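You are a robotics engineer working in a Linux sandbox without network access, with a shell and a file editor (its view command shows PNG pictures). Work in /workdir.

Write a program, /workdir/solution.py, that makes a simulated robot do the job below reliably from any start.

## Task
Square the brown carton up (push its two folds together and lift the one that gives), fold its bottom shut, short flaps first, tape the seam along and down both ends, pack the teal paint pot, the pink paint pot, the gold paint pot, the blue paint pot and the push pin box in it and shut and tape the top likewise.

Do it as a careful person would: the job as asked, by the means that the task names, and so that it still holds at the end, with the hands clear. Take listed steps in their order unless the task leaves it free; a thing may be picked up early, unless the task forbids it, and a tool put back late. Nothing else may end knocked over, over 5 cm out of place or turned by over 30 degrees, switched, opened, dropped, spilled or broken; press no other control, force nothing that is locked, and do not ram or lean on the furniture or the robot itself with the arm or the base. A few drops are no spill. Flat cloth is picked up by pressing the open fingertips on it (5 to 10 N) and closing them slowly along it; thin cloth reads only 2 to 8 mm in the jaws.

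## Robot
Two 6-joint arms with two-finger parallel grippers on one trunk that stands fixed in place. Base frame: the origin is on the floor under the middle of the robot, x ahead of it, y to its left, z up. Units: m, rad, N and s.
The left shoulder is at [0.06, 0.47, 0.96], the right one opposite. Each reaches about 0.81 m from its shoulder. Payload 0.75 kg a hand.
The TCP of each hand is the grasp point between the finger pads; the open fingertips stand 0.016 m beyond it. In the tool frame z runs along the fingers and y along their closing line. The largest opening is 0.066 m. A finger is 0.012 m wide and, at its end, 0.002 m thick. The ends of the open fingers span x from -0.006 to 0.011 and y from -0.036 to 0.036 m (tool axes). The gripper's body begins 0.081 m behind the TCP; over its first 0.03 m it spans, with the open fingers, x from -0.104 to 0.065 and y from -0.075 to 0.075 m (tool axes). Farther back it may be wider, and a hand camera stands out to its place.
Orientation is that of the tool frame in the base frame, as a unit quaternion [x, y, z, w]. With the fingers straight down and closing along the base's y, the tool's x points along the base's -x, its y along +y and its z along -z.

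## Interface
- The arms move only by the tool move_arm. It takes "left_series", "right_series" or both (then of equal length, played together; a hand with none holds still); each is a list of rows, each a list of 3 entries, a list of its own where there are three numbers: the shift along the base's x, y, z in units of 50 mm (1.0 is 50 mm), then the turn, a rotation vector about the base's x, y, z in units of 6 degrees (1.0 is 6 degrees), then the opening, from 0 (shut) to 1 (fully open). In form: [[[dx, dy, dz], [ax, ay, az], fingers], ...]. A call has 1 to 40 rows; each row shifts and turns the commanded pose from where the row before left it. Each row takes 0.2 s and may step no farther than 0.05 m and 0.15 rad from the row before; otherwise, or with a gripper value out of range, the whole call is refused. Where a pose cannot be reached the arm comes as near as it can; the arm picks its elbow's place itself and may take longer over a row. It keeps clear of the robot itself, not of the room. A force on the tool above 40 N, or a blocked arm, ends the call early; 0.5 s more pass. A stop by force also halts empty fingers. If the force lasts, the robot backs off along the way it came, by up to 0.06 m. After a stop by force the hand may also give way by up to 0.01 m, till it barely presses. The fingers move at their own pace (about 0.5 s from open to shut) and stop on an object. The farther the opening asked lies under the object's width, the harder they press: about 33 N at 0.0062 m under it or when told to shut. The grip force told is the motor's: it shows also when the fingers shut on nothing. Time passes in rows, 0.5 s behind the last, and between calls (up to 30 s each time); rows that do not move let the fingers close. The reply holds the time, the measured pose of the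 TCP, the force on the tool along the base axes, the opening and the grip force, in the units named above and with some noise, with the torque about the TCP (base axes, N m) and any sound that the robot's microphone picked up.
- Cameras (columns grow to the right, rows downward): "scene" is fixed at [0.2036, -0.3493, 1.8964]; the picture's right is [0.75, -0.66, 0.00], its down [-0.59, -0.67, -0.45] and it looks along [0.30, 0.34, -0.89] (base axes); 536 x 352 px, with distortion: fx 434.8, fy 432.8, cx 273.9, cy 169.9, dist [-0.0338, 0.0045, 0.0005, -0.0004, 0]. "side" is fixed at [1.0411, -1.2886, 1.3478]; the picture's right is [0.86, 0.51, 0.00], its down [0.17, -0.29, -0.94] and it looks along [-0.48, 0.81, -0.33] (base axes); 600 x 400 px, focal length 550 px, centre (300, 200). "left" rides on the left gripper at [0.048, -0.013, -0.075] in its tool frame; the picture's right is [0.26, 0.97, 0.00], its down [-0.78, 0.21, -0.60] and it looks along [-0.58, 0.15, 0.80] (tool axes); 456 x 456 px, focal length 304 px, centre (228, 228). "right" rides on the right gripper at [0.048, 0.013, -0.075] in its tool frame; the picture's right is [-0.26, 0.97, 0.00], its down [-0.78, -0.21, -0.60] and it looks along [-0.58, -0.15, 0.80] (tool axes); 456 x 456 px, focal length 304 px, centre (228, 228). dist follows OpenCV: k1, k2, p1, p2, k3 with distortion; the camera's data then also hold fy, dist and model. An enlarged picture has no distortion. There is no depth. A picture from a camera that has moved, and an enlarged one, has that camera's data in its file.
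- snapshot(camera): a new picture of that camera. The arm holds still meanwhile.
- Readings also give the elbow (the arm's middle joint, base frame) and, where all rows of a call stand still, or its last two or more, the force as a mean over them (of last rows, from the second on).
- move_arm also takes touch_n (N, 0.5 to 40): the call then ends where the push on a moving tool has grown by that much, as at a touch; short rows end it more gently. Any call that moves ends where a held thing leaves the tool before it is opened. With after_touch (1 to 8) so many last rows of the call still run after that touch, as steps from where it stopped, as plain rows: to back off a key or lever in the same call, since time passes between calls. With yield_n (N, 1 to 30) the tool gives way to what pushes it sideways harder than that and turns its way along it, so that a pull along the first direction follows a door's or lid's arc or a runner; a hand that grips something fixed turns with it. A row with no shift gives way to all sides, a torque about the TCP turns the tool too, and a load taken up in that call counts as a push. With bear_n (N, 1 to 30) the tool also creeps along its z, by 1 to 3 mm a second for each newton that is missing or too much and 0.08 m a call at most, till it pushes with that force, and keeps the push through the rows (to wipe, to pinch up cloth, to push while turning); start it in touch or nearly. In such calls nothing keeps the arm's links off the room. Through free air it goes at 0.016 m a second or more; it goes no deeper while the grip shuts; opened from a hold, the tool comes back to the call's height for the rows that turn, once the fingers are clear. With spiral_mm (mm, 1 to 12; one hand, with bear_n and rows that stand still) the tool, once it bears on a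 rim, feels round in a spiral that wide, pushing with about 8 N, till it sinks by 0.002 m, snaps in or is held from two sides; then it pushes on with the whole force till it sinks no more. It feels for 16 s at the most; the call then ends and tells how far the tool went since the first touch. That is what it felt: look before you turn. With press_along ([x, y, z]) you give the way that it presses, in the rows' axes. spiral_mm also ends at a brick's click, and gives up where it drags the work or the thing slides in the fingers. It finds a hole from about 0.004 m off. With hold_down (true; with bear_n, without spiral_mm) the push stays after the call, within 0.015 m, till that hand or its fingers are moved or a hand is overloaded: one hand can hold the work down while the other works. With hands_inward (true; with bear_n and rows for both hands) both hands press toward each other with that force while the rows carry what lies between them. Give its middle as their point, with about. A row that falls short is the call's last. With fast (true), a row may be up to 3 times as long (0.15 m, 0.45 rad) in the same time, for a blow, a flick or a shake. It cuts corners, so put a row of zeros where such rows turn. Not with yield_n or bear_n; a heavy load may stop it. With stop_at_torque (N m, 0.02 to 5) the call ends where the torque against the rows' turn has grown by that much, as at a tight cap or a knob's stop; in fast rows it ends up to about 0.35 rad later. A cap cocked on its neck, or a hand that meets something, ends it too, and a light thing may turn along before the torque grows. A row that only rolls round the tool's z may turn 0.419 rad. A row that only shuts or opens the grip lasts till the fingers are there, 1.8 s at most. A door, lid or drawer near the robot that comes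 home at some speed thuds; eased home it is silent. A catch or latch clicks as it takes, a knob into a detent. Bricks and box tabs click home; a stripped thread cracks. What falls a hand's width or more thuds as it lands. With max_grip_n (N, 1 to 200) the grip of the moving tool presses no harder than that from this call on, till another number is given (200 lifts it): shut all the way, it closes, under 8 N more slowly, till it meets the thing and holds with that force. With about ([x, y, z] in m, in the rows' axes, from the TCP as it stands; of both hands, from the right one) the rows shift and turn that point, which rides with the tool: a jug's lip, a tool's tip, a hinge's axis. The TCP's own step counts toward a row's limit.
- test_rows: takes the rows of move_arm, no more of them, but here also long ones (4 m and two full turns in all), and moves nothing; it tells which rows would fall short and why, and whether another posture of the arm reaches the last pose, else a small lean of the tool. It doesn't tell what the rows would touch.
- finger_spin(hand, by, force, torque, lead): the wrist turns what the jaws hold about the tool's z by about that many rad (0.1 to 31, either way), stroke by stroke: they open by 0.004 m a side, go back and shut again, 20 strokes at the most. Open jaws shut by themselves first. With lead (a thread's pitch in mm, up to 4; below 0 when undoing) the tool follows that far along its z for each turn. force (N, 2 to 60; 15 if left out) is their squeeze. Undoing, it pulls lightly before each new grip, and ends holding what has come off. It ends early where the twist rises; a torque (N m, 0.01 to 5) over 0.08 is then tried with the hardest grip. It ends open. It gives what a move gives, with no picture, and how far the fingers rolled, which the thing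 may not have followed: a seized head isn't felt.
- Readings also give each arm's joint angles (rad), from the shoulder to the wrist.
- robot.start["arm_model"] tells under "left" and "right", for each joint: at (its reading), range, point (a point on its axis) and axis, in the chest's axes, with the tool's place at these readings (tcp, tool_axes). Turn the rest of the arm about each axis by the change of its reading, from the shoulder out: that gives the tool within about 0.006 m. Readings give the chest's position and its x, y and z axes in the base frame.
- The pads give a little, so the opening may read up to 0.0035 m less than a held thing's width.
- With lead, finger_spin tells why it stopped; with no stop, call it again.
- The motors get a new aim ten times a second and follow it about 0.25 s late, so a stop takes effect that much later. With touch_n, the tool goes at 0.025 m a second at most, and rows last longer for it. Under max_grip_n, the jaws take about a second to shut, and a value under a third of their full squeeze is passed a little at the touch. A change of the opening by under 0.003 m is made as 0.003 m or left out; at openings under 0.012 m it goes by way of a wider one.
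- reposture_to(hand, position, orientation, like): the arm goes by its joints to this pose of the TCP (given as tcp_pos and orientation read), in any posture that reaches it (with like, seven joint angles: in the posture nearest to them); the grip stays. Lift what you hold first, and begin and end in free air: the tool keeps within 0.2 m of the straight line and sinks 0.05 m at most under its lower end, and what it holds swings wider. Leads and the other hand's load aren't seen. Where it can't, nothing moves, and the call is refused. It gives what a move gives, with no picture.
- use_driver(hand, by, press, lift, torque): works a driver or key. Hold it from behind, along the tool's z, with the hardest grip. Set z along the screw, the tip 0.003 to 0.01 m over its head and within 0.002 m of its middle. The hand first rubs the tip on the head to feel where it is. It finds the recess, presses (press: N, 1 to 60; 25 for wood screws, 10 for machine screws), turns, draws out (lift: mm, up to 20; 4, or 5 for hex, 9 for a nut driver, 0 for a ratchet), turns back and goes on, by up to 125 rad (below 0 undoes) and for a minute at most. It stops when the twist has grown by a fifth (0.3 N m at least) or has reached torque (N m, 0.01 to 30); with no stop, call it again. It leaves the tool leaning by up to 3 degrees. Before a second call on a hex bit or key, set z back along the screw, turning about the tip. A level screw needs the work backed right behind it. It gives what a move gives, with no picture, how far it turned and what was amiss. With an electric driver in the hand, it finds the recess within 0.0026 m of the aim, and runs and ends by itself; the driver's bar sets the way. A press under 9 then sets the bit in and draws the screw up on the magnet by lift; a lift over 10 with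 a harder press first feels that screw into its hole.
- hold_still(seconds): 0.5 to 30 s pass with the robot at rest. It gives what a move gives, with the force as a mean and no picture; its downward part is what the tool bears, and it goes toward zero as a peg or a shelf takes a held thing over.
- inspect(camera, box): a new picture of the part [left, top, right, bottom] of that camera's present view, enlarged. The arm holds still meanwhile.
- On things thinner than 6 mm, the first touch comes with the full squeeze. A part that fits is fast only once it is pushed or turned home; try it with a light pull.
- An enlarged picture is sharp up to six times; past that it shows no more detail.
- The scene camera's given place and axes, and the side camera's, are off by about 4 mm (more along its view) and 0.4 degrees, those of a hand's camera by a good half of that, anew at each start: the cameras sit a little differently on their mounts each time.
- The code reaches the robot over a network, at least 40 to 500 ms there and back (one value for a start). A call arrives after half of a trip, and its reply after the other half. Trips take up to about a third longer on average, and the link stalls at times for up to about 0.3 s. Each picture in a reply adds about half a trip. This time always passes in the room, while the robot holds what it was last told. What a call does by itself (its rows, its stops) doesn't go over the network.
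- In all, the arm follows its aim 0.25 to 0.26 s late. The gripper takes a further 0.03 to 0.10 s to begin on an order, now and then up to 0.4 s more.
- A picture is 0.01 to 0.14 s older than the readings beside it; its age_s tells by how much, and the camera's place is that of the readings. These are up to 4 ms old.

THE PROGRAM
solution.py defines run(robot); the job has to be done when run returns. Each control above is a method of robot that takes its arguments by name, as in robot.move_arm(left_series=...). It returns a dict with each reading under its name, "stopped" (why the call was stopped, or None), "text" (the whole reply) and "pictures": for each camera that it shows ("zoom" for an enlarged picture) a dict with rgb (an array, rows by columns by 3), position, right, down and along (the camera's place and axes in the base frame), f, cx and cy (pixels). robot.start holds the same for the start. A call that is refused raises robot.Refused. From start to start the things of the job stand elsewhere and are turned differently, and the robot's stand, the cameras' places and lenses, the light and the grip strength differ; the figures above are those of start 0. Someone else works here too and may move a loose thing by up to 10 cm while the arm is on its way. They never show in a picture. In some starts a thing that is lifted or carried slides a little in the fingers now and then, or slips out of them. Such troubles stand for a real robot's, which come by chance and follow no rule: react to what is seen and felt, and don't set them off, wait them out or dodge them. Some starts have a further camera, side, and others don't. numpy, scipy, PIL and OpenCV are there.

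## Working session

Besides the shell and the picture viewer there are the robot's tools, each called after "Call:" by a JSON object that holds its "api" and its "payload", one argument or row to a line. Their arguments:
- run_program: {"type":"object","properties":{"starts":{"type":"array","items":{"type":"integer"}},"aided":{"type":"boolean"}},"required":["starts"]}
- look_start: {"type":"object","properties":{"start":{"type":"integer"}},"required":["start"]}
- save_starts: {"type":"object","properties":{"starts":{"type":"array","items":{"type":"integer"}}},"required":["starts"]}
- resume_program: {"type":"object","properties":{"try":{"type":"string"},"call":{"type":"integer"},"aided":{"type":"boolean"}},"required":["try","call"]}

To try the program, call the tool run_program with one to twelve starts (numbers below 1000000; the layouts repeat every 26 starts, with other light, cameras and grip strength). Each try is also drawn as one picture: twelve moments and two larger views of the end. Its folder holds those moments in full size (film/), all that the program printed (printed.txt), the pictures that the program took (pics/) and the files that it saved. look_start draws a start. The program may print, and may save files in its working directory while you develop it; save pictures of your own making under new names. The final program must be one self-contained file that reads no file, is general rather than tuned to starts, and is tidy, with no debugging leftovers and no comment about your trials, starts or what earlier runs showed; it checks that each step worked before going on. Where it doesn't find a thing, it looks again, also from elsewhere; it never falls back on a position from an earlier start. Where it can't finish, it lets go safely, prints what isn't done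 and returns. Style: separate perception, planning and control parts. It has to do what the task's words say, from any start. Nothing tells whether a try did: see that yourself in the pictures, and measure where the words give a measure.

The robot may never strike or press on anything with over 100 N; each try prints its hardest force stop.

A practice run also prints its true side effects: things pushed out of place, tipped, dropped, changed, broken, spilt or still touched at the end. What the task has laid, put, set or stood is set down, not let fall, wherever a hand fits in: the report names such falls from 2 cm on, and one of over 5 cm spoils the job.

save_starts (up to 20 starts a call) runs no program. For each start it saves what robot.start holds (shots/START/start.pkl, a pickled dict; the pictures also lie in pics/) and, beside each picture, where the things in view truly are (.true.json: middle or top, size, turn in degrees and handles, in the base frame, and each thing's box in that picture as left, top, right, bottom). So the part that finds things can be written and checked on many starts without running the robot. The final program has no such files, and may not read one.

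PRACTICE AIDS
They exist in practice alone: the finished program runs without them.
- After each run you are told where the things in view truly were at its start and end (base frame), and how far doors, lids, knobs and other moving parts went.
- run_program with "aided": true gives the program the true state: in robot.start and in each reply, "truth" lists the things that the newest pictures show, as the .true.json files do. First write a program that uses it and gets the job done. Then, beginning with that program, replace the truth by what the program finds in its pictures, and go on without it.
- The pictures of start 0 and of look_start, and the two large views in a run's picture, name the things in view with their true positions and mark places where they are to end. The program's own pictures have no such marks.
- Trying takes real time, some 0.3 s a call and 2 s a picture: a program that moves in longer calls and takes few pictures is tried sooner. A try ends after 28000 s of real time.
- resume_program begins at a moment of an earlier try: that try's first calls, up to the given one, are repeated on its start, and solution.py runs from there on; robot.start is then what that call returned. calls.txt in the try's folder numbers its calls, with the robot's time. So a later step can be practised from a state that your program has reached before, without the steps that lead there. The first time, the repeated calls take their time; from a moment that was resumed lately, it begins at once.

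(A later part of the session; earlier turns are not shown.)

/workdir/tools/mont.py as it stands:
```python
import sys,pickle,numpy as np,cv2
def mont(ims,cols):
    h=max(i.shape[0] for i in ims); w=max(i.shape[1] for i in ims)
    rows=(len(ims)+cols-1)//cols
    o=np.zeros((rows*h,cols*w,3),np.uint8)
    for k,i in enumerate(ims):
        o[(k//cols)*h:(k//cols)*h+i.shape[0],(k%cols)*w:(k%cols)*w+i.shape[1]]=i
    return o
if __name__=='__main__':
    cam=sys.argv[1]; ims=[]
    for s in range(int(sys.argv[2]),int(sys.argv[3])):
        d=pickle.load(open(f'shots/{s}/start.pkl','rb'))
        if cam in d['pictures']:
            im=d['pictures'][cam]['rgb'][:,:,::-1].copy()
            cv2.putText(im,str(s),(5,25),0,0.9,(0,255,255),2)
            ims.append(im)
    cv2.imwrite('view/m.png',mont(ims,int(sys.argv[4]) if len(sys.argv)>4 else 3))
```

```bash
cd /workdir; ls -R runs/003_start0 | head -50; cat runs/003_start0/calls.txt; head -c 3500 runs/003_start0/printed.txt; python3 - <<'E'
import sys; sys.path.insert(0,'tools')
from mont import mont
import cv2,glob
f=sorted(glob.glob('runs/003_start0/pics/*zoom*.png'))
print(f)
cv2.imwrite('view/m.png',mont([cv2.imread(x) for x in f],3))
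E
```

```text
runs/003_start0:
calls.txt
film
film.png
pics
printed.txt
solution.py

runs/003_start0/film:
00_0s.png
01_0s.png
02_0s.png
03_0s.png
04_0s.png
05_0s.png
06_4s.png
07_4s.png
08_4s.png
09_4s.png
10_4s.png
11_4s.png

runs/003_start0/pics:
000_left.json
000_left.png
000_right.json
000_right.png
000_scene.json
000_scene.png
000_side.json
000_side.png
001_zoom.json
001_zoom.png
002_zoom.json
002_zoom.png
003_zoom.json
003_zoom.png
004_zoom.json
004_zoom.png
005_zoom.json
005_zoom.png
1 0.3 s inspect
2 0.8 s inspect
3 1.4 s inspect
4 1.9 s inspect
5 2.4 s inspect
6 3.7 s move_arm
1.93 times; it has an f, cx and cy of its own
{'position': array([ 0.2036, -0.3493,  1.8964]), 'right': array([ 0.7509, -0.6604,  0.    ]), 'down': array([-0.5891, -0.6698, -0.4519]), 'along': array([ 0.2985,  0.3394, -0.892 ]), 'f': 837.3, 'cx': 145.1, 'cy': 292.4, 'age_s': 0.046, 'rgb': (351, 536, 3)}
4.76 times; it has an f, cx and cy of its own
{'position': array([ 0.2036, -0.3493,  1.8964]), 'right': array([ 0.7509, -0.6604,  0.    ]), 'down': array([-0.5891, -0.6698, -0.4519]), 'along': array([ 0.2985,  0.3394, -0.892 ]), 'f': 2068.2, 'cx': -193.0, 'cy': -527.3, 'age_s': 0.042, 'rgb': (351, 536, 3)}
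2.11 times; it has an f, cx and cy of its own
{'position': array([ 0.2036, -0.3493,  1.8964]), 'right': array([ 0.7509, -0.6604,  0.    ]), 'down': array([-0.5891, -0.6698, -0.4519]), 'along': array([ 0.2985,  0.3394, -0.892 ]), 'f': 915.7, 'cx': 286.6, 'cy': 10.3, 'age_s': 0.037, 'rgb': (351, 536, 3)}
3.75 times; it has an f, cx and cy of its own
{'position': array([ 1.0411, -1.2886,  1.3478]), 'right': array([0.8593, 0.5115, 0.    ]), 'down': array([ 0.1707, -0.2867, -0.9427]), 'along': array([-0.4822,  0.81  , -0.3337]), 'f': 2060.6, 'cx': 412.5, 'cy': -137.5, 'age_s': 0.021, 'rgb': (400, 600, 3)}
4.29 times; it has an f, cx and cy of its own
{'position': array([ 1.0411, -1.2886,  1.3478]), 'right': array([0.8593, 0.5115, 0.    ]), 'down': array([ 0.1707, -0.2867, -0.9427]), 'along': array([-0.4822,  0.81  , -0.3337]), 'f': 2355.0, 'cx': 85.7, 'cy': 7.1, 'age_s': 0.032, 'rgb': (400, 600, 3)}
clock: 3.7
left_tcp_pos: [0.4649, 0.3249, 0.9821]
left_orientation: [0.002, 1.0, 0.004, -0.011]
left_wrist_force: [-0.6, 0.0, -0.2]
left_mean force: [-0.38, 0.07, 0.08]
left_wrist_torque: [0.09, 0.09, 0.0]
left_width: 0.066
left_grip_force: 0.1
left_joint angles: [0.344, 0.276, 0.0, 1.464, 0.0, 1.426, 0.34]
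left_elbow: [0.1909, 0.423, 1.232]
right_tcp_pos: [0.3504, -0.6858, 1.0133]
right_orientation: [0.002, 1.0, 0.009, -0.011]
right_wrist_force: [-2.0, 1.8, -0.7]
right_mean force: [-2.06, 1.55, -1.33]
right_wrist_torque: [0.0, -0.1, -0.03]
right_width: 0.066
right_grip_force: 0.1
right_joint angles: [-0.639, 0.038, 0.0, 1.682, 0.0, 1.45, -0.637]
right_elbow: [0.1169, -0.5119, 1.258]
left joints allow a turn about the tool's z of: [3.316, -2.618]
chest position: [-0.0001, -0.0, 0.96]
chest axes: [[1.0, 0.0, 0.0], [0.0, 1.0, 0.0], [0.0, 0.0, 1.0]]
dict_keys(['stopped', 'text', 'clock', 'left_tcp_pos', 'left_orientation', 'left_wrist_force', 'left_mean force', 'left_wrist_torque', 'left_width', 'left_grip_force', 'left_joint angles', 'left_elbow', 'right_tcp_pos', 'right_orientation', 'right_wrist_force', 'right_mean force', 'right_wrist_torque', 'right_width', 'right_grip_force', 'right_joint angles', 'right_elbow', "left joints allow a turn about the tool's z of", 'chest position', 'chest axes', 'truth', 'pictures']) dict_keys([])
{'name': 'teal paint pot', 'centre': [0.517, 0.235, 0.76], 'size': [0.051, 0.051, 0.04], 'yaw': -48.0, 'tilt': 0, 'foot_top_z': [0.74, 0.78]}
{'name': 'brown carton inside', 'top': [0.375, 0.002, 0.818], 'size': [0.198, 0.138], 'yaw': -87.0}
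{'name': 'pink paint pot', 'centre': [0.573, 0.396, 0.76], 'size': [0.051, 0.051, 0.04], 'yaw': -60.0, 'tilt': 0, 'foot_top_z': [0.74, 0.78]}
{'name': 'gold paint pot', 'centre': [0.695, -0.201, 0.76], 'size': [0.051, 0.051, 0.04], 'yaw': -109.0, 'tilt': 0, 'foot_top_z': [0.74, 0.78]}
{'name': 'blue paint pot', 'centre': [0.707, -0.291, 0.76], 'size': [0.051, 0.051, 0.04], 'yaw': -['runs/003_start0/pics/001_zoom.png', 'runs/003_start0/pics/002_zoom.png', 'runs/003_start0/pics/003_zoom.png', 'runs/003_start0/pics/004_zoom.png', 'runs/003_start0/pics/005_zoom.png']
```

View /workdir/view/m.png

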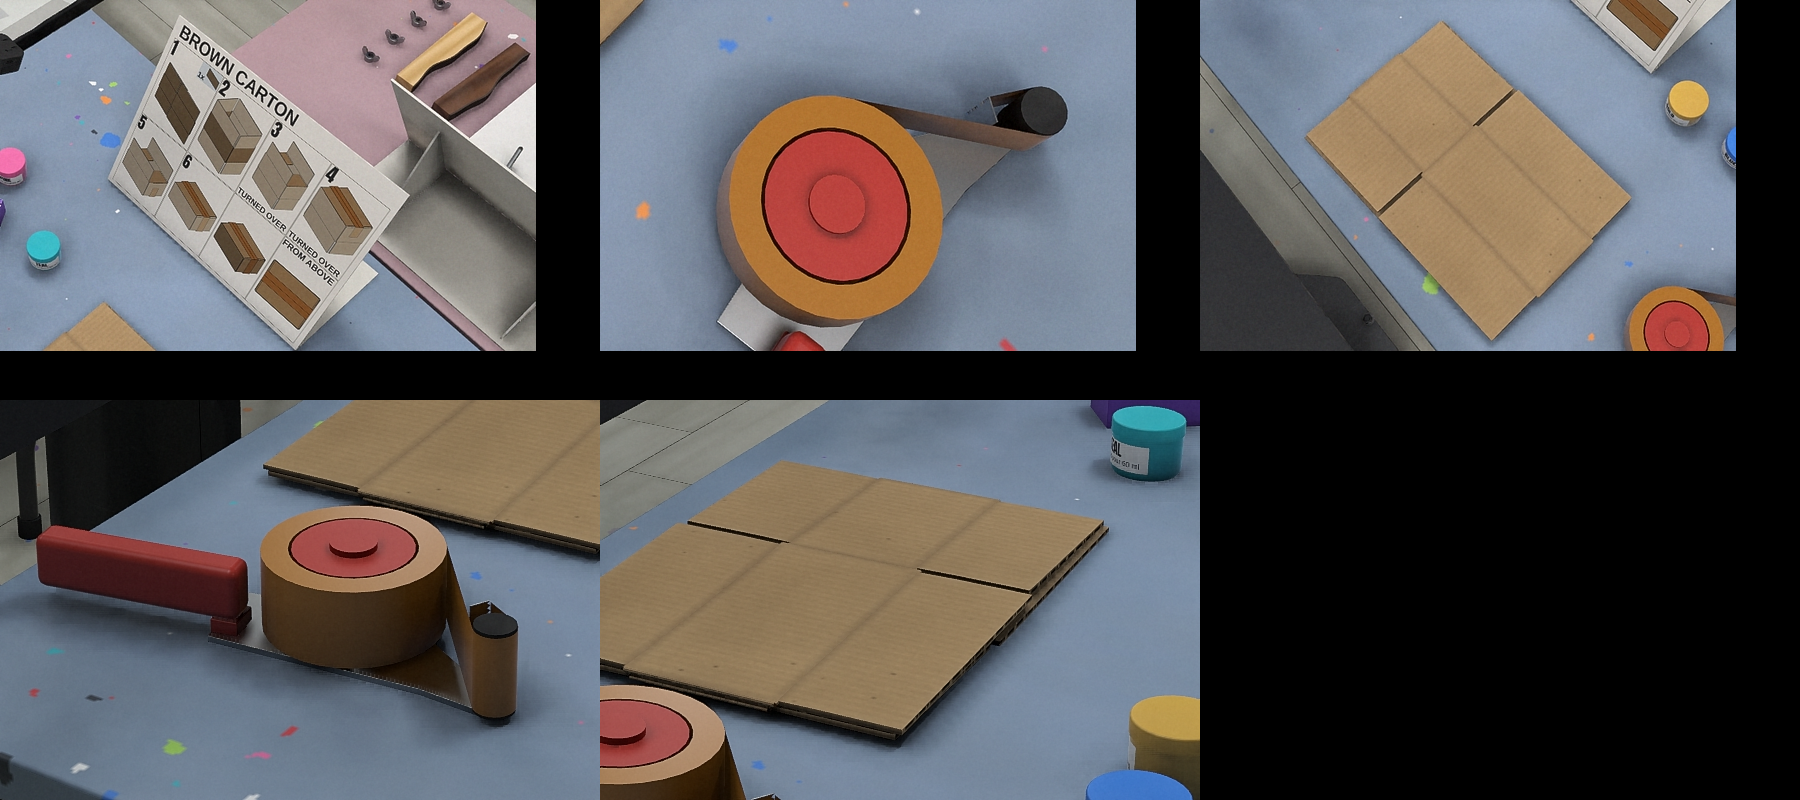

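```bash
cd /workdir; python3 - <<'E'
import json,pickle,numpy as np
allT={}
for s in range(32):
    d=pickle.load(open(f'shots/{s}/start.pkl','rb'))
    T={}
    for c in d['pictures']:
        for t in json.load(open(f'shots/{s}/pics/000_{c}.true.json'))['things']: T[t['name']]=t
    allT[s]=T
    i=T['brown carton inside']; g=T.get('red tape gun',{}); l=T.get('carton leaflet',{})
    print(s,'side' in d['pictures'],i['top'],i['size'],i['yaw'],'gun',g.get('centre'),g.get('yaw'),'leaf',l.get('centre'),l.get('yaw'))
names=set(n for T in allT.values() for n in T)
print(names)
# carton frame
import collections
acc=collections.defaultdict(list)
for s,T in allT.items():
    if 'brown carton' not in T: continue
    c=T['brown carton']; a=np.radians(c['yaw']); R=np.array([[np.cos(a),-np.sin(a),0],[np.sin(a),np.cos(a),0],[0,0,1]]); o=np.array(c['centre']); o[2]=0.74
    for n,t in T.items():
        if 'brown' not in n: continue
        for k in ['centre','top','pivot']:
            if k in t: acc[n,k].append(R.T@(np.array(t[k])-o))
        if 'axis' in t: acc[n,'axis'].append(R.T@np.array(t['axis'])); acc[n,'now'].append([t['now']]+t['shut_open'])
        if 'handles' in t: acc[n,'handles'].append(R.T@(np.array(t['handles'][0])-o))
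np.set_printoptions(precision=4,suppress=True)
for k in sorted(acc): print(k,len(acc[k]),np.mean(acc[k],0),np.std(acc[k],0).max().round(4))
E
cat > solution.py <<'E'
import numpy as np
def run(robot):
    for cam,box in [('scene',[200,45,280,100]),('scene',[270,45,355,100]),('scene',[200,90,280,140]),('scene',[270,90,355,140]),('scene',[375,130,465,190]),('scene',[385,175,465,235])]:
        r=robot.inspect(camera=cam,box=box)
E
```

```text
0 True [0.375, 0.002, 0.818] [0.198, 0.138] -87.0 gun [0.432, -0.408, 0.769] 11.0 leaf [0.788, 0.076, 0.873] -88.0
1 True [0.406, 0.079, 0.818] [0.198, 0.138] -84.0 gun None None leaf None None
2 True [0.409, 0.091, 0.818] [0.198, 0.138] -80.0 gun None None leaf None None
3 True [0.401, 0.143, 0.818] [0.198, 0.138] -117.0 gun None None leaf None None
4 True [0.421, 0.095, 0.818] [0.198, 0.138] -93.0 gun None None leaf None None
5 True [0.434, 0.021, 0.818] [0.198, 0.138] -105.0 gun [0.551, -0.427, 0.769] 3.0 leaf None None
6 True [0.439, -0.007, 0.818] [0.198, 0.138] -92.0 gun [0.499, -0.398, 0.769] 0.0 leaf [0.801, 0.055, 0.873] -90.0
7 True [0.325, 0.04, 0.818] [0.198, 0.138] -65.0 gun None None leaf None None
8 True [0.291, 0.054, 0.818] [0.198, 0.138] -77.0 gun [0.381, -0.377, 0.769] 8.0 leaf [0.724, 0.112, 0.873] -93.0
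9 True [0.383, -0.017, 0.818] [0.198, 0.138] -77.0 gun None None leaf None None
10 True [0.367, 0.016, 0.818] [0.198, 0.138] -97.0 gun None None leaf None None
11 True [0.437, 0.12, 0.818] [0.198, 0.138] -114.0 gun None None leaf None None
12 True [0.384, 0.003, 0.818] [0.198, 0.138] -86.0 gun [0.438, -0.404, 0.769] 7.0 leaf None None
13 True [0.352, 0.031, 0.818] [0.198, 0.138] -73.0 gun None None leaf None None
14 True [0.388, 0.025, 0.818] [0.198, 0.138] -90.0 gun None None leaf None None
15 True [0.388, 0.025, 0.818] [0.198, 0.138] -90.0 gun None None leaf None None
16 True [0.388, 0.025, 0.818] [0.198, 0.138] -90.0 gun [0.442, -0.421, 0.769] 10.0 leaf None None
17 True [0.388, 0.025, 0.818] [0.198, 0.138] -90.0 gun [0.442, -0.421, 0.769] 10.0 leaf None None
18 True [0.388, 0.025, 0.818] [0.198, 0.138] -90.0 gun None None leaf None None
19 True [0.388, 0.025, 0.818] [0.198, 0.138] -90.0 gun None None leaf None None
20 True [0.388, 0.025, 0.818] [0.198, 0.138] -90.0 gun [0.442, -0.421, 0.769] 10.0 leaf None None
21 True [0.388, 0.025, 0.818] [0.198, 0.138] -90.0 gun None None leaf None None
22 True [0.388, 0.025, 0.818] [0.198, 0.138] -90.0 gun None None leaf None None
23 True [0.388, 0.025, 0.818] [0.198, 0.138] -90.0 gun None None leaf None None
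24 True [0.388, 0.025, 0.818] [0.198, 0.138] -90.0 gun None None leaf None None
25 True [0.388, 0.025, 0.818] [0.198, 0.138] -90.0 gun [0.442, -0.421, 0.769] 10.0 leaf None None
26 True [0.375, 0.002, 0.818] [0.198, 0.138] -87.0 gun [0.432, -0.408, 0.769] 11.0 leaf None None
27 True [0.406, 0.079, 0.818] [0.198, 0.138] -84.0 gun [0.577, -0.414, 0.769] 3.0 leaf None None
28 True [0.409, 0.091, 0.818] [0.198, 0.138] -80.0 gun None None leaf None None
29 True [0.401, 0.143, 0.818] [0.198, 0.138] -117.0 gun None None leaf None None
30 True [0.421, 0.095, 0.818] [0.198, 0.138] -93.0 gun None None leaf None None
31 True [0.434, 0.021, 0.818] [0.198, 0.138] -105.0 gun None None leaf None None
{'brown carton front bottom flap', 'push pin box', 'brown carton left wall', 'red tape gun', 'brown carton back bottom flap', 'carton leaflet', 'brown carton inside', 'brown carton back wall', 'teal paint pot', 'brown carton left top flap', 'pink paint pot', 'brown carton back top flap', 'brown carton right bottom flap', 'blue paint pot', 'paint cup', 'brown carton', 'brown carton left bottom flap', 'gold paint pot', 'brown carton right wall', 'brown carton front top flap', 'brown carton right top flap'}
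('brown carton', 'centre') 26 [0.    0.    0.002] 0.0
('brown carton back bottom flap', 'axis') 23 [1.0002 0.0001 0.    ] 0.0057
('brown carton back bottom flap', 'centre') 23 [ 0.1498 -0.0861  0.011 ] 0.0006
('brown carton back bottom flap', 'handles') 23 [ 0.1838 -0.1161  0.011 ] 0.0007
('brown carton back bottom flap', 'now') 23 [ 0. 90.  0.] 0.0
('brown carton back bottom flap', 'pivot') 23 [ 0.1499 -0.048   0.011 ] 0.0005
('brown carton back top flap', 'axis') 21 [-1.0003 -0.0007  0.    ] 0.0053
('brown carton back top flap', 'centre') 21 [0.1498 0.0863 0.011 ] 0.0006
('brown carton back top flap', 'handles') 21 [0.1498 0.1161 0.011 ] 0.0006
('brown carton back top flap', 'now') 21 [ 0. 90.  0.] 0.0
('brown carton back top flap', 'pivot') 21 [0.1498 0.0481 0.011 ] 0.0006
('brown carton back wall', 'axis') 23 [ 0.0005 -1.0001  0.    ] 0.0051
('brown carton back wall', 'centre') 23 [ 0.1499 -0.      0.011 ] 0.0006
('brown carton back wall', 'now') 23 [178.  90.   0.] 0.0
('brown carton back wall', 'pivot') 23 [ 0.2549 -0.      0.009 ] 0.0008
('brown carton front bottom flap', 'axis') 26 [-0.9998  0.0004  0.    ] 0.0055
('brown carton front bottom flap', 'centre') 26 [-0.0001 -0.0861  0.002 ] 0.0004
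('brown carton front bottom flap', 'handles') 26 [-0.0341 -0.1161  0.002 ] 0.0006
('brown carton front bottom flap', 'now') 26 [ 0. 90.  0.] 0.0
('brown carton front bottom flap', 'pivot') 26 [-0.0001 -0.0481  0.002 ] 0.0003
('brown carton front top flap', 'axis') 21 [ 0.9999 -0.001   0.    ] 0.0054
('brown carton front top flap', 'centre') 21 [0.     0.0862 0.002 ] 0.0005
('brown carton front top flap', 'handles') 21 [0.     0.1161 0.002 ] 0.0005
('brown carton front top flap', 'now') 21 [ 0. 90.  0.] 0.0
('brown carton front top flap', 'pivot') 21 [0.     0.0481 0.002 ] 0.0003
('brown carton inside', 'top') 26 [-0.0001 -0.0421  0.078 ] 0.0004
('brown carton left bottom flap', 'axis') 26 [ 0.9991 -0.0004  0.03  ] 0.0056
('brown carton left bottom flap', 'centre') 26 [-0.0301 -0.0823  0.008 ] 0.0005
('brown carton left bottom flap', 'handles') 26 [-0.0061 -0.1121  0.009 ] 0.0005
('brown carton left bottom flap', 'now') 26 [ 0. 90.  0.] 0.0
('brown carton left bottom flap', 'pivot') 26 [-0.0302 -0.0442  0.008 ] 0.0004
('brown carton left top flap', 'axis') 22 [-0.9989  0.0005 -0.03  ] 0.0057
('brown carton left top flap', 'centre') 22 [-0.0301  0.0824  0.008 ] 0.0004
('brown carton left top flap', 'handles') 22 [-0.0302  0.1122  0.008 ] 0.0006
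('brown carton left top flap', 'now') 22 [ 0. 90.  0.] 0.0
('brown carton left top flap', 'pivot') 22 [-0.0301  0.0442  0.008 ] 0.0004
('brown carton left wall', 'axis') 26 [-0.0004 -0.9998  0.    ] 0.0055
('brown carton left wall', 'centre') 26 [-0.0302 -0.      0.008 ] 0.0003
('brown carton left wall', 'now') 26 [ 2. 90.  0.] 0.0
('brown carton left wall', 'pivot') 26 [0.0449 0.     0.009 ] 0.0004
('brown carton right bottom flap', 'axis') 9 [-0.9989  0.0004 -0.03  ] 0.0065
('brown carton right bottom flap', 'centre') 9 [ 0.1799 -0.0825  0.004 ] 0.0008
('brown carton right bottom flap', 'handles') 9 [ 0.1559 -0.1121  0.004 ] 0.0009
('brown carton right bottom flap', 'now') 9 [ 0. 90.  0.] 0.0
('brown carton right bottom flap', 'pivot') 9 [ 0.18   -0.0443  0.004 ] 0.001
('brown carton right top flap', 'axis') 4 [1.0002 0.0002 0.03  ] 0.0047
('brown carton right top flap', 'centre') 4 [0.1802 0.0818 0.004 ] 0.0004
('brown carton right top flap', 'handles') 4 [0.1802 0.1119 0.004 ] 0.0004
('brown carton right top flap', 'now') 4 [ 0. 90.  0.] 0.0
('brown carton right top flap', 'pivot') 4 [0.18  0.044 0.004] 0.0003
('brown carton right wall', 'axis') 6 [ 0.0017 -0.9995  0.    ] 0.0051
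('brown carton right wall', 'centre') 6 [0.1801 0.0001 0.004 ] 0.0006
('brown carton right wall', 'now') 6 [ 2. 90.  0.] 0.0
('brown carton right wall', 'pivot') 6 [0.1049 0.0001 0.003 ] 0.0006
```

Call:
{"api": "run_program", "payload": {
  "starts": [4],
  "aided": true
}}

```text
start 4: the program ran to its end; ended at 4 s after 6 calls; force stops 0; side effects: none; picture: runs/004_start4/film.png
truly, at the start (base frame, m): brown carton middle [0.463, 0.092, 0.742], turned -93.0 degrees; teal paint pot middle [0.59, 0.215, 0.76], turned -79.0 degrees; brown carton inside top [0.421, 0.095, 0.818], turned -93.0 degrees; pink paint pot middle [0.61, 0.322, 0.76], turned -102.0 degrees; gold paint pot middle [0.499, -0.312, 0.76], turned -84.0 degrees; blue paint pot middle [0.743, -0.344, 0.76], turned -105.0 degrees; push pin box middle [0.463, 0.29, 0.757], turned -90.0 degrees; brown carton left bottom flap middle [0.382, 0.127, 0.748], turned to 0.0 degrees (shut 90.0, open 0.0); brown carton back bottom flap middle [0.369, -0.053, 0.751], turned to 0.0 degrees (shut 90.0, open 0.0); brown carton front bottom flap middle [0.377, 0.097, 0.742], turned to 0.0 degrees (shut 90.0, open 0.0); brown carton left wall middle [0.464, 0.123, 0.748], turned to 2.0 degrees (shut 90.0, open 0.0); brown carton back wall middle [0.455, -0.057, 0.751], turned to 178.0 degrees (shut 90.0, open 0.0); brown carton left top flap middle [0.547, 0.118, 0.748], turned to 0.0 degrees (shut 90.0, open 0.0); brown carton front top flap middle [0.549, 0.088, 0.742], turned to 0.0 degrees (shut 90.0, open 0.0); brown carton back top flap middle [0.542, -0.062, 0.751], turned to 0.0 degrees (shut 90.0, open 0.0)
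truly, at the end (base frame, m): brown carton middle [0.463, 0.092, 0.742], turned -93.0 degrees; teal paint pot middle [0.59, 0.215, 0.76], turned -79.0 degrees; brown carton inside top [0.421, 0.095, 0.818], turned -93.0 degrees; pink paint pot middle [0.61, 0.322, 0.76], turned -102.0 degrees; gold paint pot middle [0.499, -0.312, 0.76], turned -84.0 degrees; blue paint pot middle [0.743, -0.344, 0.76], turned -105.0 degrees; push pin box middle [0.463, 0.29, 0.757], turned -90.0 degrees; brown carton left bottom flap middle [0.382, 0.127, 0.748], turned to 0.0 degrees (shut 90.0, open 0.0); brown carton back bottom flap middle [0.369, -0.053, 0.751], turned to 0.0 degrees (shut 90.0, open 0.0); brown carton front bottom flap middle [0.377, 0.097, 0.742], turned to 0.0 degrees (shut 90.0, open 0.0); brown carton left wall middle [0.464, 0.123, 0.748], turned to 2.0 degrees (shut 90.0, open 0.0); brown carton back wall middle [0.455, -0.057, 0.751], turned to 178.0 degrees (shut 90.0, open 0.0); brown carton left top flap middle [0.547, 0.118, 0.748], turned to 0.0 degrees (shut 90.0, open 0.0); brown carton front top flap middle [0.549, 0.088, 0.742], turned to 0.0 degrees (shut 90.0, open 0.0); brown carton back top flap middle [0.542, -0.062, 0.751], turned to 0.0 degrees (shut 90.0, open 0.0)
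truly, parts that move: brown carton left bottom flap turns from 90 (shut) to 0 (open) degrees: 0 at the start, 0 to 0 on the way, 0 at the end; brown carton back bottom flap turns from 90 (shut) to 0 (open) degrees: 0 at the start, 0 to 0 on the way, 0 at the end; brown carton front bottom flap turns from 90 (shut) to 0 (open) degrees: 0 at the start, 0 to 0 on the way, 0 at the end; brown carton left wall turns from 90 (shut) to 0 (open) degrees: 2 at the start, 2 to 2 on the way, 2 at the end; brown carton back wall turns from 90 (shut) to 0 (open) degrees: 178 at the start, 178 to 178 on the way, 178 at the end; brown carton left top flap turns from 90 (shut) to 0 (open) degrees: 0 at the start, 0 to 0 on the way, 0 at the end; brown carton front top flap turns from 90 (shut) to 0 (open) degrees: 0 at the start, 0 to 0 on the way, 0 at the end; brown carton back top flap turns from 90 (shut) to 0 (open) degrees: 0 at the start, 0 to 0 on the way, 0 at the end
```

```bash
cd /workdir; cat > tools/z.py <<'E'
import sys; sys.path.insert(0,'tools')
from mont import mont
import cv2,glob
# usage: z.py run pattern cols [scale] [from] [to]
run=sorted(glob.glob(f'runs/{sys.argv[1]}*'))[-1]
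f=sorted(glob.glob(run+'/'+sys.argv[2]))
sc=float(sys.argv[4]) if len(sys.argv)>4 else 1
if len(sys.argv)>6: f=f[int(sys.argv[5]):int(sys.argv[6])]
elif len(sys.argv)>5: f=f[int(sys.argv[5]):]
print([x.split('/')[-1] for x in f])
ims=[]
for x in f:
    im=cv2.resize(cv2.imread(x),None,fx=sc,fy=sc,interpolation=cv2.INTER_AREA)
    cv2.putText(im,x.split('/')[-1][:-4],(3,14),0,0.5,(0,255,255),1)
    ims.append(im)
cv2.imwrite('view/m.png',mont(ims,int(sys.argv[3])))
E
python3 tools/z.py 004 'pics/*zoom.png' 2
```

```text
['001_zoom.png', '002_zoom.png', '003_zoom.png', '004_zoom.png', '005_zoom.png', '006_zoom.png']
```

View /workdir/view/m.png

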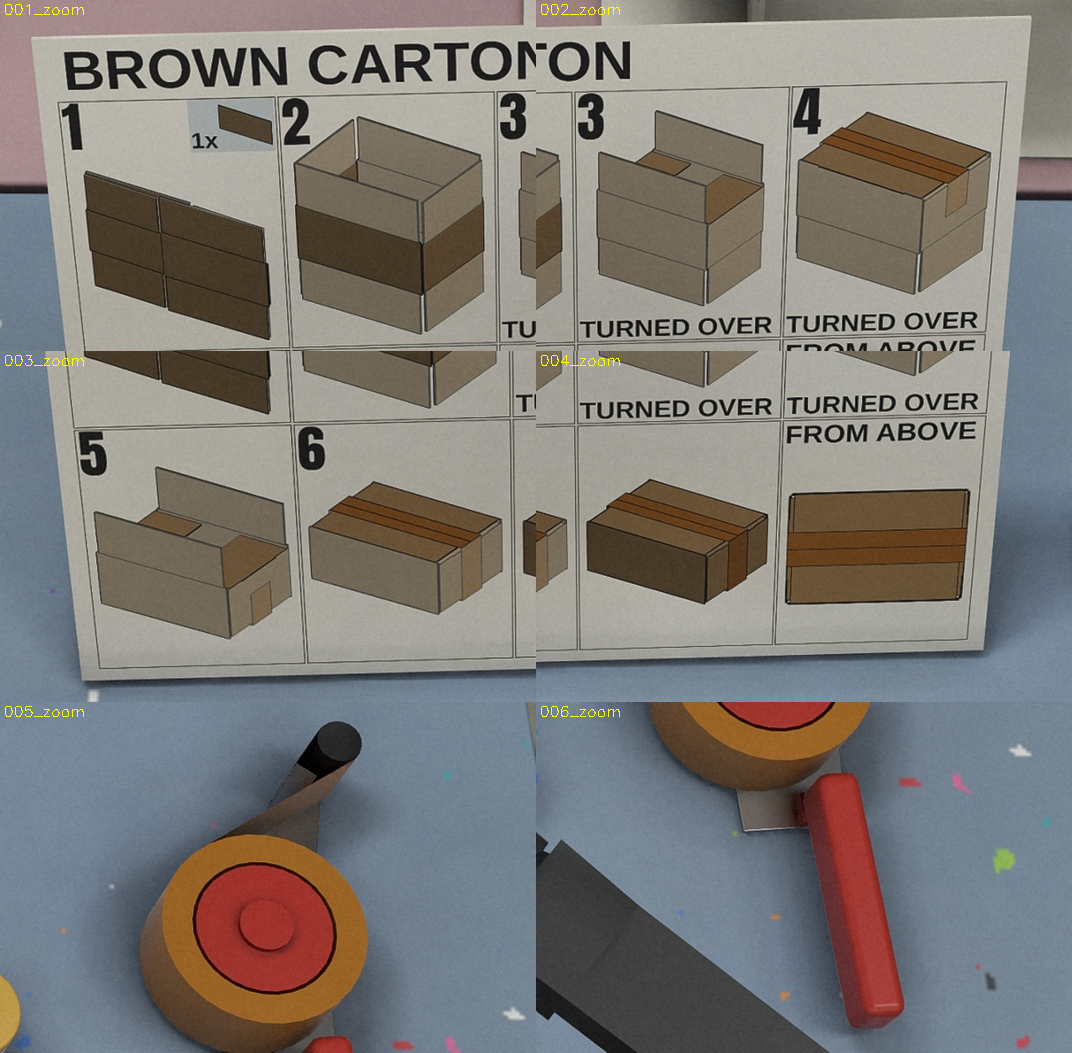

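```bash
cd /workdir; mkdir -p dev; cat > dev/lib0.py <<'E'
import math, pickle
import numpy as np, cv2
from scipy.spatial.transform import Rotation as Rot
np.set_printoptions(precision=4,suppress=True,linewidth=200)
A=np.array
def unit(v): v=A(v,float); return v/np.linalg.norm(v)
def rv(v): return Rot.from_rotvec(v).as_matrix()
def logR(R): return Rot.from_matrix(R).as_rotvec()
def Rx(a): return rv([a,0,0])
def Ry(a): return rv([0,a,0])
def Rz(a): return rv([0,0,a])
rad=math.radians; deg=math.degrees
def tool(z,y=None,x=None):
    z=unit(z)
    if y is not None:
        y=unit(A(y,float)-z*np.dot(y,z)); x=np.cross(y,z)
    else:
        x=unit(A(x,float)-z*np.dot(x,z)); y=np.cross(z,x)
    return np.c_[x,y,z]
SH={'left':A([.06,.47,.96]),'right':A([.06,-.47,.96])}
LO=A([-3.054,-1.815,0.035,-3.054,-1.832,-3.054]); HI=A([3.054,1.221,3.106,3.054,2.199,3.054])
def canon(h,q7):
    s=-1 if h=='left' else 1
    return A([s*q7[0],q7[1],q7[3],s*q7[4],q7[5],s*q7[6]])
def uncanon(h,q):
    s=-1 if h=='left' else 1
    return [float(v) for v in (s*q[0],q[1],0,q[2],s*q[3],q[4],s*q[5])]
def fk(h,q,full=False):
    R=Rz(q[0])@Ry(q[1]); e=SH[h]+R@[.06,0,.3]
    R=R@Ry(q[2]); w=e+R@[0,0,.3]
    R=R@Rz(q[3])@Ry(q[4])@Rz(q[5])
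    p=w+R@[0,0,.2]
    return (p,R,e,w) if full else (p,R)
def wrap(a): return (a+np.pi)%(2*np.pi)-np.pi
def ik(h,p,R):
    w=A(p)-R[:,2]*.2-SH[h]
    q0=math.atan2(w[1],w[0]); r=math.hypot(w[0],w[1]); d=np.linalg.norm(w)
    l1=math.hypot(.06,.3); o=math.atan2(.06,.3)
    c=(d*d-l1*l1-.09)/(2*l1*.3)
    if abs(c)>1: return []
    b=math.acos(c)
    a=math.atan2(r,w[2])-math.atan2(.3*math.sin(b),l1+.3*math.cos(b))
    q1=a-o; q2=b+o
    M=(Rz(q0)@Ry(q1+q2)).T@R
    out=[]
    for s in (1,-1):
        q4=s*math.acos(np.clip(M[2,2],-1,1))
        q3=math.atan2(s*M[1,2],s*M[0,2]); q5=math.atan2(s*M[2,1],-s*M[2,0])
        q=A([q0,q1,q2,q3,q4,q5])
        if np.all(q>=LO) and np.all(q<=HI): out.append(q)
    return out
class Bot:
    def __init__(s,robot):
        s.r=robot; s.log=[]; s.cmd={}; s.g={}; s.n=0
        s.take(robot.start)
        for h in SH:
            s.cmd[h]=(s.p[h].copy(),s.R[h].copy()); s.g[h]=1.0 if s.w[h]>0.06 else 0.0
    def take(s,r):
        s.last=r
        if 'left_tcp_pos' in r:
            s.p={h:A(r[h+'_tcp_pos']) for h in SH}
            s.q={h:canon(h,r[h+'_joint angles']) for h in SH}
            s.R={h:Rot.from_quat(r[h+'_orientation']).as_matrix() for h in SH}
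            s.F={h:A(r[h+'_wrist_force']) for h in SH}
            s.w={h:r[h+'_width'] for h in SH}
        if 'truth' in r: s.T={t['name'].replace('brown carton ','').replace('brown ',''):t for t in r['truth']}
    def path(s,h,wps,v=.025,w=.12):
        """wps: list of (p,R,g)"""
        p,R=s.cmd[h]; g=s.g[h]; out=[]
        for wp in wps:
            P,Q,G=(list(wp)+[None,None])[:3]
            P=p if P is None else A(P,float); Q=R if Q is None else Q; G=g if G is None else G
            d=logR(Q@R.T); n=max(1,int(np.ceil(max(np.linalg.norm(P-p)/v,np.linalg.norm(d)/w))))
            for i in range(1,n+1): out.append((p+(P-p)*i/n,rv(d*i/n)@R,G))
            p,R,g=P,Q,G
        return out
    def play(s,paths,quiet=False,**kw):
        n=max(len(x) for x in paths.values())
        paths={h:x+[x[-1]]*(n-len(x)) for h,x in paths.items()}
        for a in range(0,n,40):
            args={}
            for h,x in paths.items():
                p,R=s.cmd[h]; rows=[]
                for P,Q,G in x[a:a+40]:
                    rows.append([((P-p)/.05).tolist(),(logR(Q@R.T)/rad(6)).tolist(),float(G)]); p,R=P,Q
                args[h+'_series']=rows; s.cmd[h]=(p,R); s.g[h]=G
            r=s.r.move_arm(**args,**kw); s.take(r); s.n+=1
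            if not quiet:
                for h in paths: s.show(h)
            if r['stopped']:
                print('   STOPPED',r['stopped'])
                for h in paths: s.cmd[h]=(s.p[h].copy(),s.R[h].copy())
                return r
            ex=[l for l in r['text'].split('\n') if not l.startswith(('left','right','clock','chest'))]
            if ex: print('   TXT',ex)
        return r
    def show(s,h):
        print(f'#{s.n} t={s.last["clock"]} {h[0]} p',s.p[h],'err',((s.p[h]-s.cmd[h][0])*1e3).round(1),np.degrees(logR(s.R[h]@s.cmd[h][1].T)).round(1),'F',s.F[h],'w',s.w[h],'q',s.q[h].round(2))
    def go(s,h,*wps,v=.025,w=.12,**kw):
        return s.play({h:s.path(h,wps,v,w)},**kw)
    def go2(s,L,Rr,v=.025,w=.12,**kw):
        return s.play({'left':s.path('left',L,v,w),'right':s.path('right',Rr,v,w)},**kw)
    def snap(s,cam):
        r=s.r.snapshot(camera=cam); s.take(r); s.n+=1; return r['pictures'][cam]
    def zoom(s,cam,c,rad_m):
        P=s.r.start['pictures'][cam] if cam not in CAMS else CAMS[cam]
        d=A(c)-P['position']; z=d@P['along']; u=P['cx']+P['f']*(d@P['right'])/z; v=P['cy']+P['f']*(d@P['down'])/z
        k=P['f']*rad_m/z; H,W=P['rgb'].shape[:2]
        r=s.r.inspect(camera=cam,box=[int(max(0,u-k)),int(max(0,v-k)),int(min(W,u+k)),int(min(H,v+k))]); s.take(r); s.n+=1
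        return r['pictures']['zoom']
    def truth(s,*names):
        for n,t in s.T.items():
            if not names or any(k in n for k in names): print('     ',n,{k:v for k,v in t.items() if k in('centre','top','yaw','tilt','now','axis','pivot','handles','size') or k not in ('name','moves','shut_open','foot_top_z')})
    def angles(s):
        print('      ANG',{n.replace(' flap','').replace('bottom','B').replace('top','T'):t['now'] for n,t in sorted(s.T.items()) if 'now' in t}, s.T.get('inside',{}).get('top'),s.T.get('inside',{}).get('yaw'))
CAMS={}
E
cat > tools/b.sh <<'E'
#!/bin/bash
cd /workdir; cat dev/lib0.py "$@" > solution.py; python3 -m py_compile solution.py
E
chmod +x tools/b.sh
cat > dev/e1.py <<'E'
def run(robot):
    b=Bot(robot)
    for h in SH:
        p,R=fk(h,b.q[h]); print(p-b.p[h],np.degrees(logR(R@b.R[h].T)),ik(h,b.p[h],b.R[h]),b.q[h])
    D=tool([0,0,-1],y=[0,1,0])
    h='right'
    b.go(h,([.40,-.55,1.0],D))
    for i in range(2): b.go(h,(None,))
    b.go(h,([.42,-.42,.93],D)); b.snap('right'); b.zoom('side',b.p[h]+[0,0,.06],.14);b.zoom('scene',b.p[h]+[0,0,.06],.14)
    b.go(h,([.42,-.42,.93],Rz(1.57)@D)); b.snap('right'); b.zoom('side',b.p[h]+[0,0,.06],.14);b.zoom('scene',b.p[h]+[0,0,.06],.14)
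    b.go(h,([.42,-.42,.93],Rz(.55)@D,0)); b.snap('right'); b.zoom('side',b.p[h]+[0,0,.06],.14)
    b.go(h,([.42,-.42,.93],Rz(-1.02)@D,0)); b.zoom('side',b.p[h]+[0,0,.06],.14)
    b.go(h,([.52,-.40,.87],D,1)); b.snap('right')
    b.go(h,([.53,-.36,.85],Rz(-1.4)@D,1)); b.snap('right')
    b.go(h,([.53,-.40,.85],Rz(1.4)@D,1)); b.snap('right')
    for i in range(2): b.go(h,(None,))
    b.truth('gun')
E
tools/b.sh dev/e1.py
```

```text
(no output)
```

Call:
{"api": "run_program", "payload": {
  "starts": [0],
  "aided": true
}}

```text
start 0: the program ran to its end; ended at 37 s after 24 calls; force stops 0; side effects: none; picture: runs/005_start0/film.png
truly, at the start (base frame, m): teal paint pot middle [0.517, 0.235, 0.76], turned -48.0 degrees; brown carton inside top [0.375, 0.002, 0.818], turned -87.0 degrees; pink paint pot middle [0.573, 0.396, 0.76], turned -60.0 degrees; gold paint pot middle [0.695, -0.201, 0.76], turned -109.0 degrees; blue paint pot middle [0.707, -0.291, 0.76], turned -93.0 degrees; push pin box middle [0.477, 0.344, 0.757], turned -54.0 degrees; brown carton left top flap middle [0.498, 0.038, 0.748], turned to 0.0 degrees (shut 90.0, open 0.0); brown carton left wall middle [0.416, 0.034, 0.748], turned to 2.0 degrees (shut 90.0, open 0.0); red tape gun middle [0.432, -0.408, 0.769], turned 11.0 degrees; brown carton left bottom flap middle [0.334, 0.03, 0.748], turned to 0.0 degrees (shut 90.0, open 0.0); brown carton front top flap middle [0.504, 0.009, 0.742], turned to 0.0 degrees (shut 90.0, open 0.0); brown carton front bottom flap middle [0.331, 0.0, 0.742], turned to 0.0 degrees (shut 90.0, open 0.0); carton leaflet middle [0.788, 0.076, 0.873], turned -88.0 degrees
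truly, at the end (base frame, m): teal paint pot middle [0.517, 0.235, 0.76], turned -48.0 degrees; brown carton inside top [0.375, 0.002, 0.818], turned -87.0 degrees; pink paint pot middle [0.573, 0.396, 0.76], turned -60.0 degrees; gold paint pot middle [0.695, -0.201, 0.76], turned -109.0 degrees; blue paint pot middle [0.707, -0.291, 0.76], turned -93.0 degrees; push pin box middle [0.477, 0.344, 0.757], turned -54.0 degrees; red tape gun middle [0.432, -0.408, 0.769], turned 11.0 degrees; brown carton right top flap middle [0.509, -0.171, 0.744], turned to -0.0 degrees (shut 90.0, open 0.0); brown carton right wall middle [0.426, -0.176, 0.744], turned to 2.0 degrees (shut 90.0, open 0.0); brown carton back top flap middle [0.511, -0.141, 0.751], turned to 0.0 degrees (shut 90.0, open 0.0); brown carton back wall middle [0.425, -0.145, 0.751], turned to 178.0 degrees (shut 90.0, open 0.0); brown carton right bottom flap middle [0.344, -0.18, 0.744], turned to -0.0 degrees (shut 90.0, open 0.0); brown carton back bottom flap middle [0.339, -0.15, 0.751], turned to 0.0 degrees (shut 90.0, open 0.0); brown carton left top flap middle [0.498, 0.038, 0.748], turned to 0.0 degrees (shut 90.0, open 0.0); brown carton left wall middle [0.416, 0.034, 0.748], turned to 2.0 degrees (shut 90.0, open 0.0); brown carton left bottom flap middle [0.334, 0.03, 0.748], turned to 0.0 degrees (shut 90.0, open 0.0)
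truly, parts that move: brown carton left top flap turns from 90 (shut) to 0 (open) degrees: 0 at the start, 0 to 0 on the way, 0 at the end; brown carton left wall turns from 90 (shut) to 0 (open) degrees: 2 at the start, 2 to 2 on the way, 2 at the end; brown carton left bottom flap turns from 90 (shut) to 0 (open) degrees: 0 at the start, 0 to 0 on the way, 0 at the end; brown carton front top flap turns from 90 (shut) to 0 (open) degrees: 0 at the start, 0 to 0 on the way, 0 at the end; brown carton front bottom flap turns from 90 (shut) to 0 (open) degrees: 0 at the start, 0 to 0 on the way, 0 at the end; brown carton right wall turns from 90 (shut) to 0 (open) degrees: 2 at the start, 2 to 2 on the way, 2 at the end; brown carton right bottom flap turns from 90 (shut) to 0 (open) degrees: -0 at the start, -0 to -0 on the way, -0 at the end; brown carton right top flap turns from 90 (shut) to 0 (open) degrees: -0 at the start, -0 to -0 on the way, -0 at the end
[ 0.0003 -0.0001 -0.0002] [-0.0277  0.0637  0.0005] [array([-0.3445,  0.2743,  1.4659,  0.0008,  1.4229, -0.3406])] [-0.344  0.276  1.464 -0.     1.424 -0.34 ]
[ 0.0005 -0.0004 -0.0001] [-0.0486 -0.0919  0.1144] [array([-0.639 ,  0.037 ,  1.6828, -0.0002,  1.449 , -0.6349])] [-0.639  0.038  1.682  0.     1.447 -0.637]
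#1 t=2.0 r p [ 0.4001 -0.5523  1.0001] err [ 0.1 -2.3  0.1] [-0.2  0.1  0.3] F [ 5.9 -1.5  2.4] w 0.066 q [-0.24 -0.01  1.78 -0.    1.37 -0.24]
#2 t=3.0 r p [ 0.3999 -0.5524  0.9998] err [-0.1 -2.4 -0.2] [-0.2  0.2  0.3] F [ 6.5 -2.5  2. ] w 0.066 q [-0.24 -0.01  1.78 -0.    1.37 -0.24]
#3 t=4.1 r p [ 0.3998 -0.5523  0.9997] err [-0.2 -2.3 -0.3] [-0.2  0.2  0.3] F [ 5.3 -1.3  1.3] w 0.066 q [-0.24 -0.01  1.79 -0.    1.37 -0.24]
#4 t=6.3 r p [ 0.4191 -0.4205  0.9357] err [-0.9 -0.5  5.7] [-0.6 -0.5  0.3] F [ 1.  -0.4  2.8] w 0.066 q [ 0.14  0.09  1.89 -0.01  1.16  0.14]
#8 t=11.6 r p [ 0.4181 -0.4196  0.9314] err [-1.9  0.4  1.4] [ 0.9  0.2 -0. ] F [0.4 0.2 0.4] w 0.066 q [ 0.13  0.09  1.89  0.02  1.15 -1.44]
#12 t=16.0 r p [ 0.4192 -0.4218  0.9312] err [-0.8 -1.8  1.2] [-0.3 -0.3  0.4] F [ 0.3 -0.4 -0.6] w 0.0 q [ 0.14  0.09  1.9  -0.01  1.15 -0.42]
#15 t=20.8 r p [ 0.4155 -0.4225  0.9298] err [-4.5 -2.5 -0.2] [-1.4  1.2  0.4] F [-7.4 -1.6 -0.8] w 0.0 q [ 0.14  0.1   1.89 -0.02  1.17  1.17]
#17 t=24.0 r p [ 0.5143 -0.4041  0.8672] err [-5.7 -4.1 -2.8] [-0.9  0.3 -0.6] F [-9.7 -0.4  0.4] w 0.0658 q [ 0.15  0.48  1.54 -0.02  1.13  0.17]
#19 t=27.8 r p [ 0.5252 -0.365   0.8471] err [-4.8 -5.  -2.9] [-1.6  1.8  0.4] F [-9.6 -3.1  0.6] w 0.0658 q [ 0.23  0.58  1.44 -0.02  1.16  1.63]
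#21 t=34.0 r p [ 0.5257 -0.4008  0.8401] err [-4.3 -0.8 -9.9] [ 0.6  0.9 -0.2] F [10.   1.8 -1.7] w 0.0658 q [ 0.14  0.56  1.51  0.01  1.09 -1.26]
#23 t=35.6 r p [ 0.5255 -0.4009  0.8402] err [-4.5 -0.9 -9.8] [ 0.6  0.9 -0.2] F [ 7.4  1.8 -2.2] w 0.0658 q [ 0.14  0.56  1.51  0.01  1.09 -1.26]
#24 t=36.7 r p [ 0.5254 -0.4009  0.8402] err [-4.6 -0.9 -9.8] [ 0.6  0.9 -0.2] F [ 7.7  1.  -2.1] w 0.0658 q [ 0.14  0.56  1.51  0.01  1.09 -1.26]
      red tape gun {'centre': [0.432, -0.408, 0.769], 'size': [0.307, 0.125, 0.058], 'yaw': 11.0, 'tilt': 0, 'handles': [[0.344, -0.443, 0.769]]}
```

```bash
cd /workdir; cat runs/005*/printed.txt; python3 tools/z.py 005 'pics/*.png' 4 0.8 4
```

```text
[ 0.0003 -0.0001 -0.0002] [-0.0277  0.0637  0.0005] [array([-0.3445,  0.2743,  1.4659,  0.0008,  1.4229, -0.3406])] [-0.344  0.276  1.464 -0.     1.424 -0.34 ]
[ 0.0005 -0.0004 -0.0001] [-0.0486 -0.0919  0.1144] [array([-0.639 ,  0.037 ,  1.6828, -0.0002,  1.449 , -0.6349])] [-0.639  0.038  1.682  0.     1.447 -0.637]
#1 t=2.0 r p [ 0.4001 -0.5523  1.0001] err [ 0.1 -2.3  0.1] [-0.2  0.1  0.3] F [ 5.9 -1.5  2.4] w 0.066 q [-0.24 -0.01  1.78 -0.    1.37 -0.24]
#2 t=3.0 r p [ 0.3999 -0.5524  0.9998] err [-0.1 -2.4 -0.2] [-0.2  0.2  0.3] F [ 6.5 -2.5  2. ] w 0.066 q [-0.24 -0.01  1.78 -0.    1.37 -0.24]
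#3 t=4.1 r p [ 0.3998 -0.5523  0.9997] err [-0.2 -2.3 -0.3] [-0.2  0.2  0.3] F [ 5.3 -1.3  1.3] w 0.066 q [-0.24 -0.01  1.79 -0.    1.37 -0.24]
#4 t=6.3 r p [ 0.4191 -0.4205  0.9357] err [-0.9 -0.5  5.7] [-0.6 -0.5  0.3] F [ 1.  -0.4  2.8] w 0.066 q [ 0.14  0.09  1.89 -0.01  1.16  0.14]
#8 t=11.6 r p [ 0.4181 -0.4196  0.9314] err [-1.9  0.4  1.4] [ 0.9  0.2 -0. ] F [0.4 0.2 0.4] w 0.066 q [ 0.13  0.09  1.89  0.02  1.15 -1.44]
#12 t=16.0 r p [ 0.4192 -0.4218  0.9312] err [-0.8 -1.8  1.2] [-0.3 -0.3  0.4] F [ 0.3 -0.4 -0.6] w 0.0 q [ 0.14  0.09  1.9  -0.01  1.15 -0.42]
#15 t=20.8 r p [ 0.4155 -0.4225  0.9298] err [-4.5 -2.5 -0.2] [-1.4  1.2  0.4] F [-7.4 -1.6 -0.8] w 0.0 q [ 0.14  0.1   1.89 -0.02  1.17  1.17]
#17 t=24.0 r p [ 0.5143 -0.4041  0.8672] err [-5.7 -4.1 -2.8] [-0.9  0.3 -0.6] F [-9.7 -0.4  0.4] w 0.0658 q [ 0.15  0.48  1.54 -0.02  1.13  0.17]
#19 t=27.8 r p [ 0.5252 -0.365   0.8471] err [-4.8 -5.  -2.9] [-1.6  1.8  0.4] F [-9.6 -3.1  0.6] w 0.0658 q [ 0.23  0.58  1.44 -0.02  1.16  1.63]
#21 t=34.0 r p [ 0.5257 -0.4008  0.8401] err [-4.3 -0.8 -9.9] [ 0.6  0.9 -0.2] F [10.   1.8 -1.7] w 0.0658 q [ 0.14  0.56  1.51  0.01  1.09 -1.26]
#23 t=35.6 r p [ 0.5255 -0.4009  0.8402] err [-4.5 -0.9 -9.8] [ 0.6  0.9 -0.2] F [ 7.4  1.8 -2.2] w 0.0658 q [ 0.14  0.56  1.51  0.01  1.09 -1.26]
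#24 t=36.7 r p [ 0.5254 -0.4009  0.8402] err [-4.6 -0.9 -9.8] [ 0.6  0.9 -0.2] F [ 7.7  1.  -2.1] w 0.0658 q [ 0.14  0.56  1.51  0.01  1.09 -1.26]
      red tape gun {'centre': [0.432, -0.408, 0.769], 'size': [0.307, 0.125, 0.058], 'yaw': 11.0, 'tilt': 0, 'handles': [[0.344, -0.443, 0.769]]}
['006_right.png', '007_zoom.png', '008_zoom.png', '011_right.png', '012_zoom.png', '013_zoom.png', '015_right.png', '016_zoom.png', '019_zoom.png', '022_right.png', '024_right.png', '027_right.png']
```

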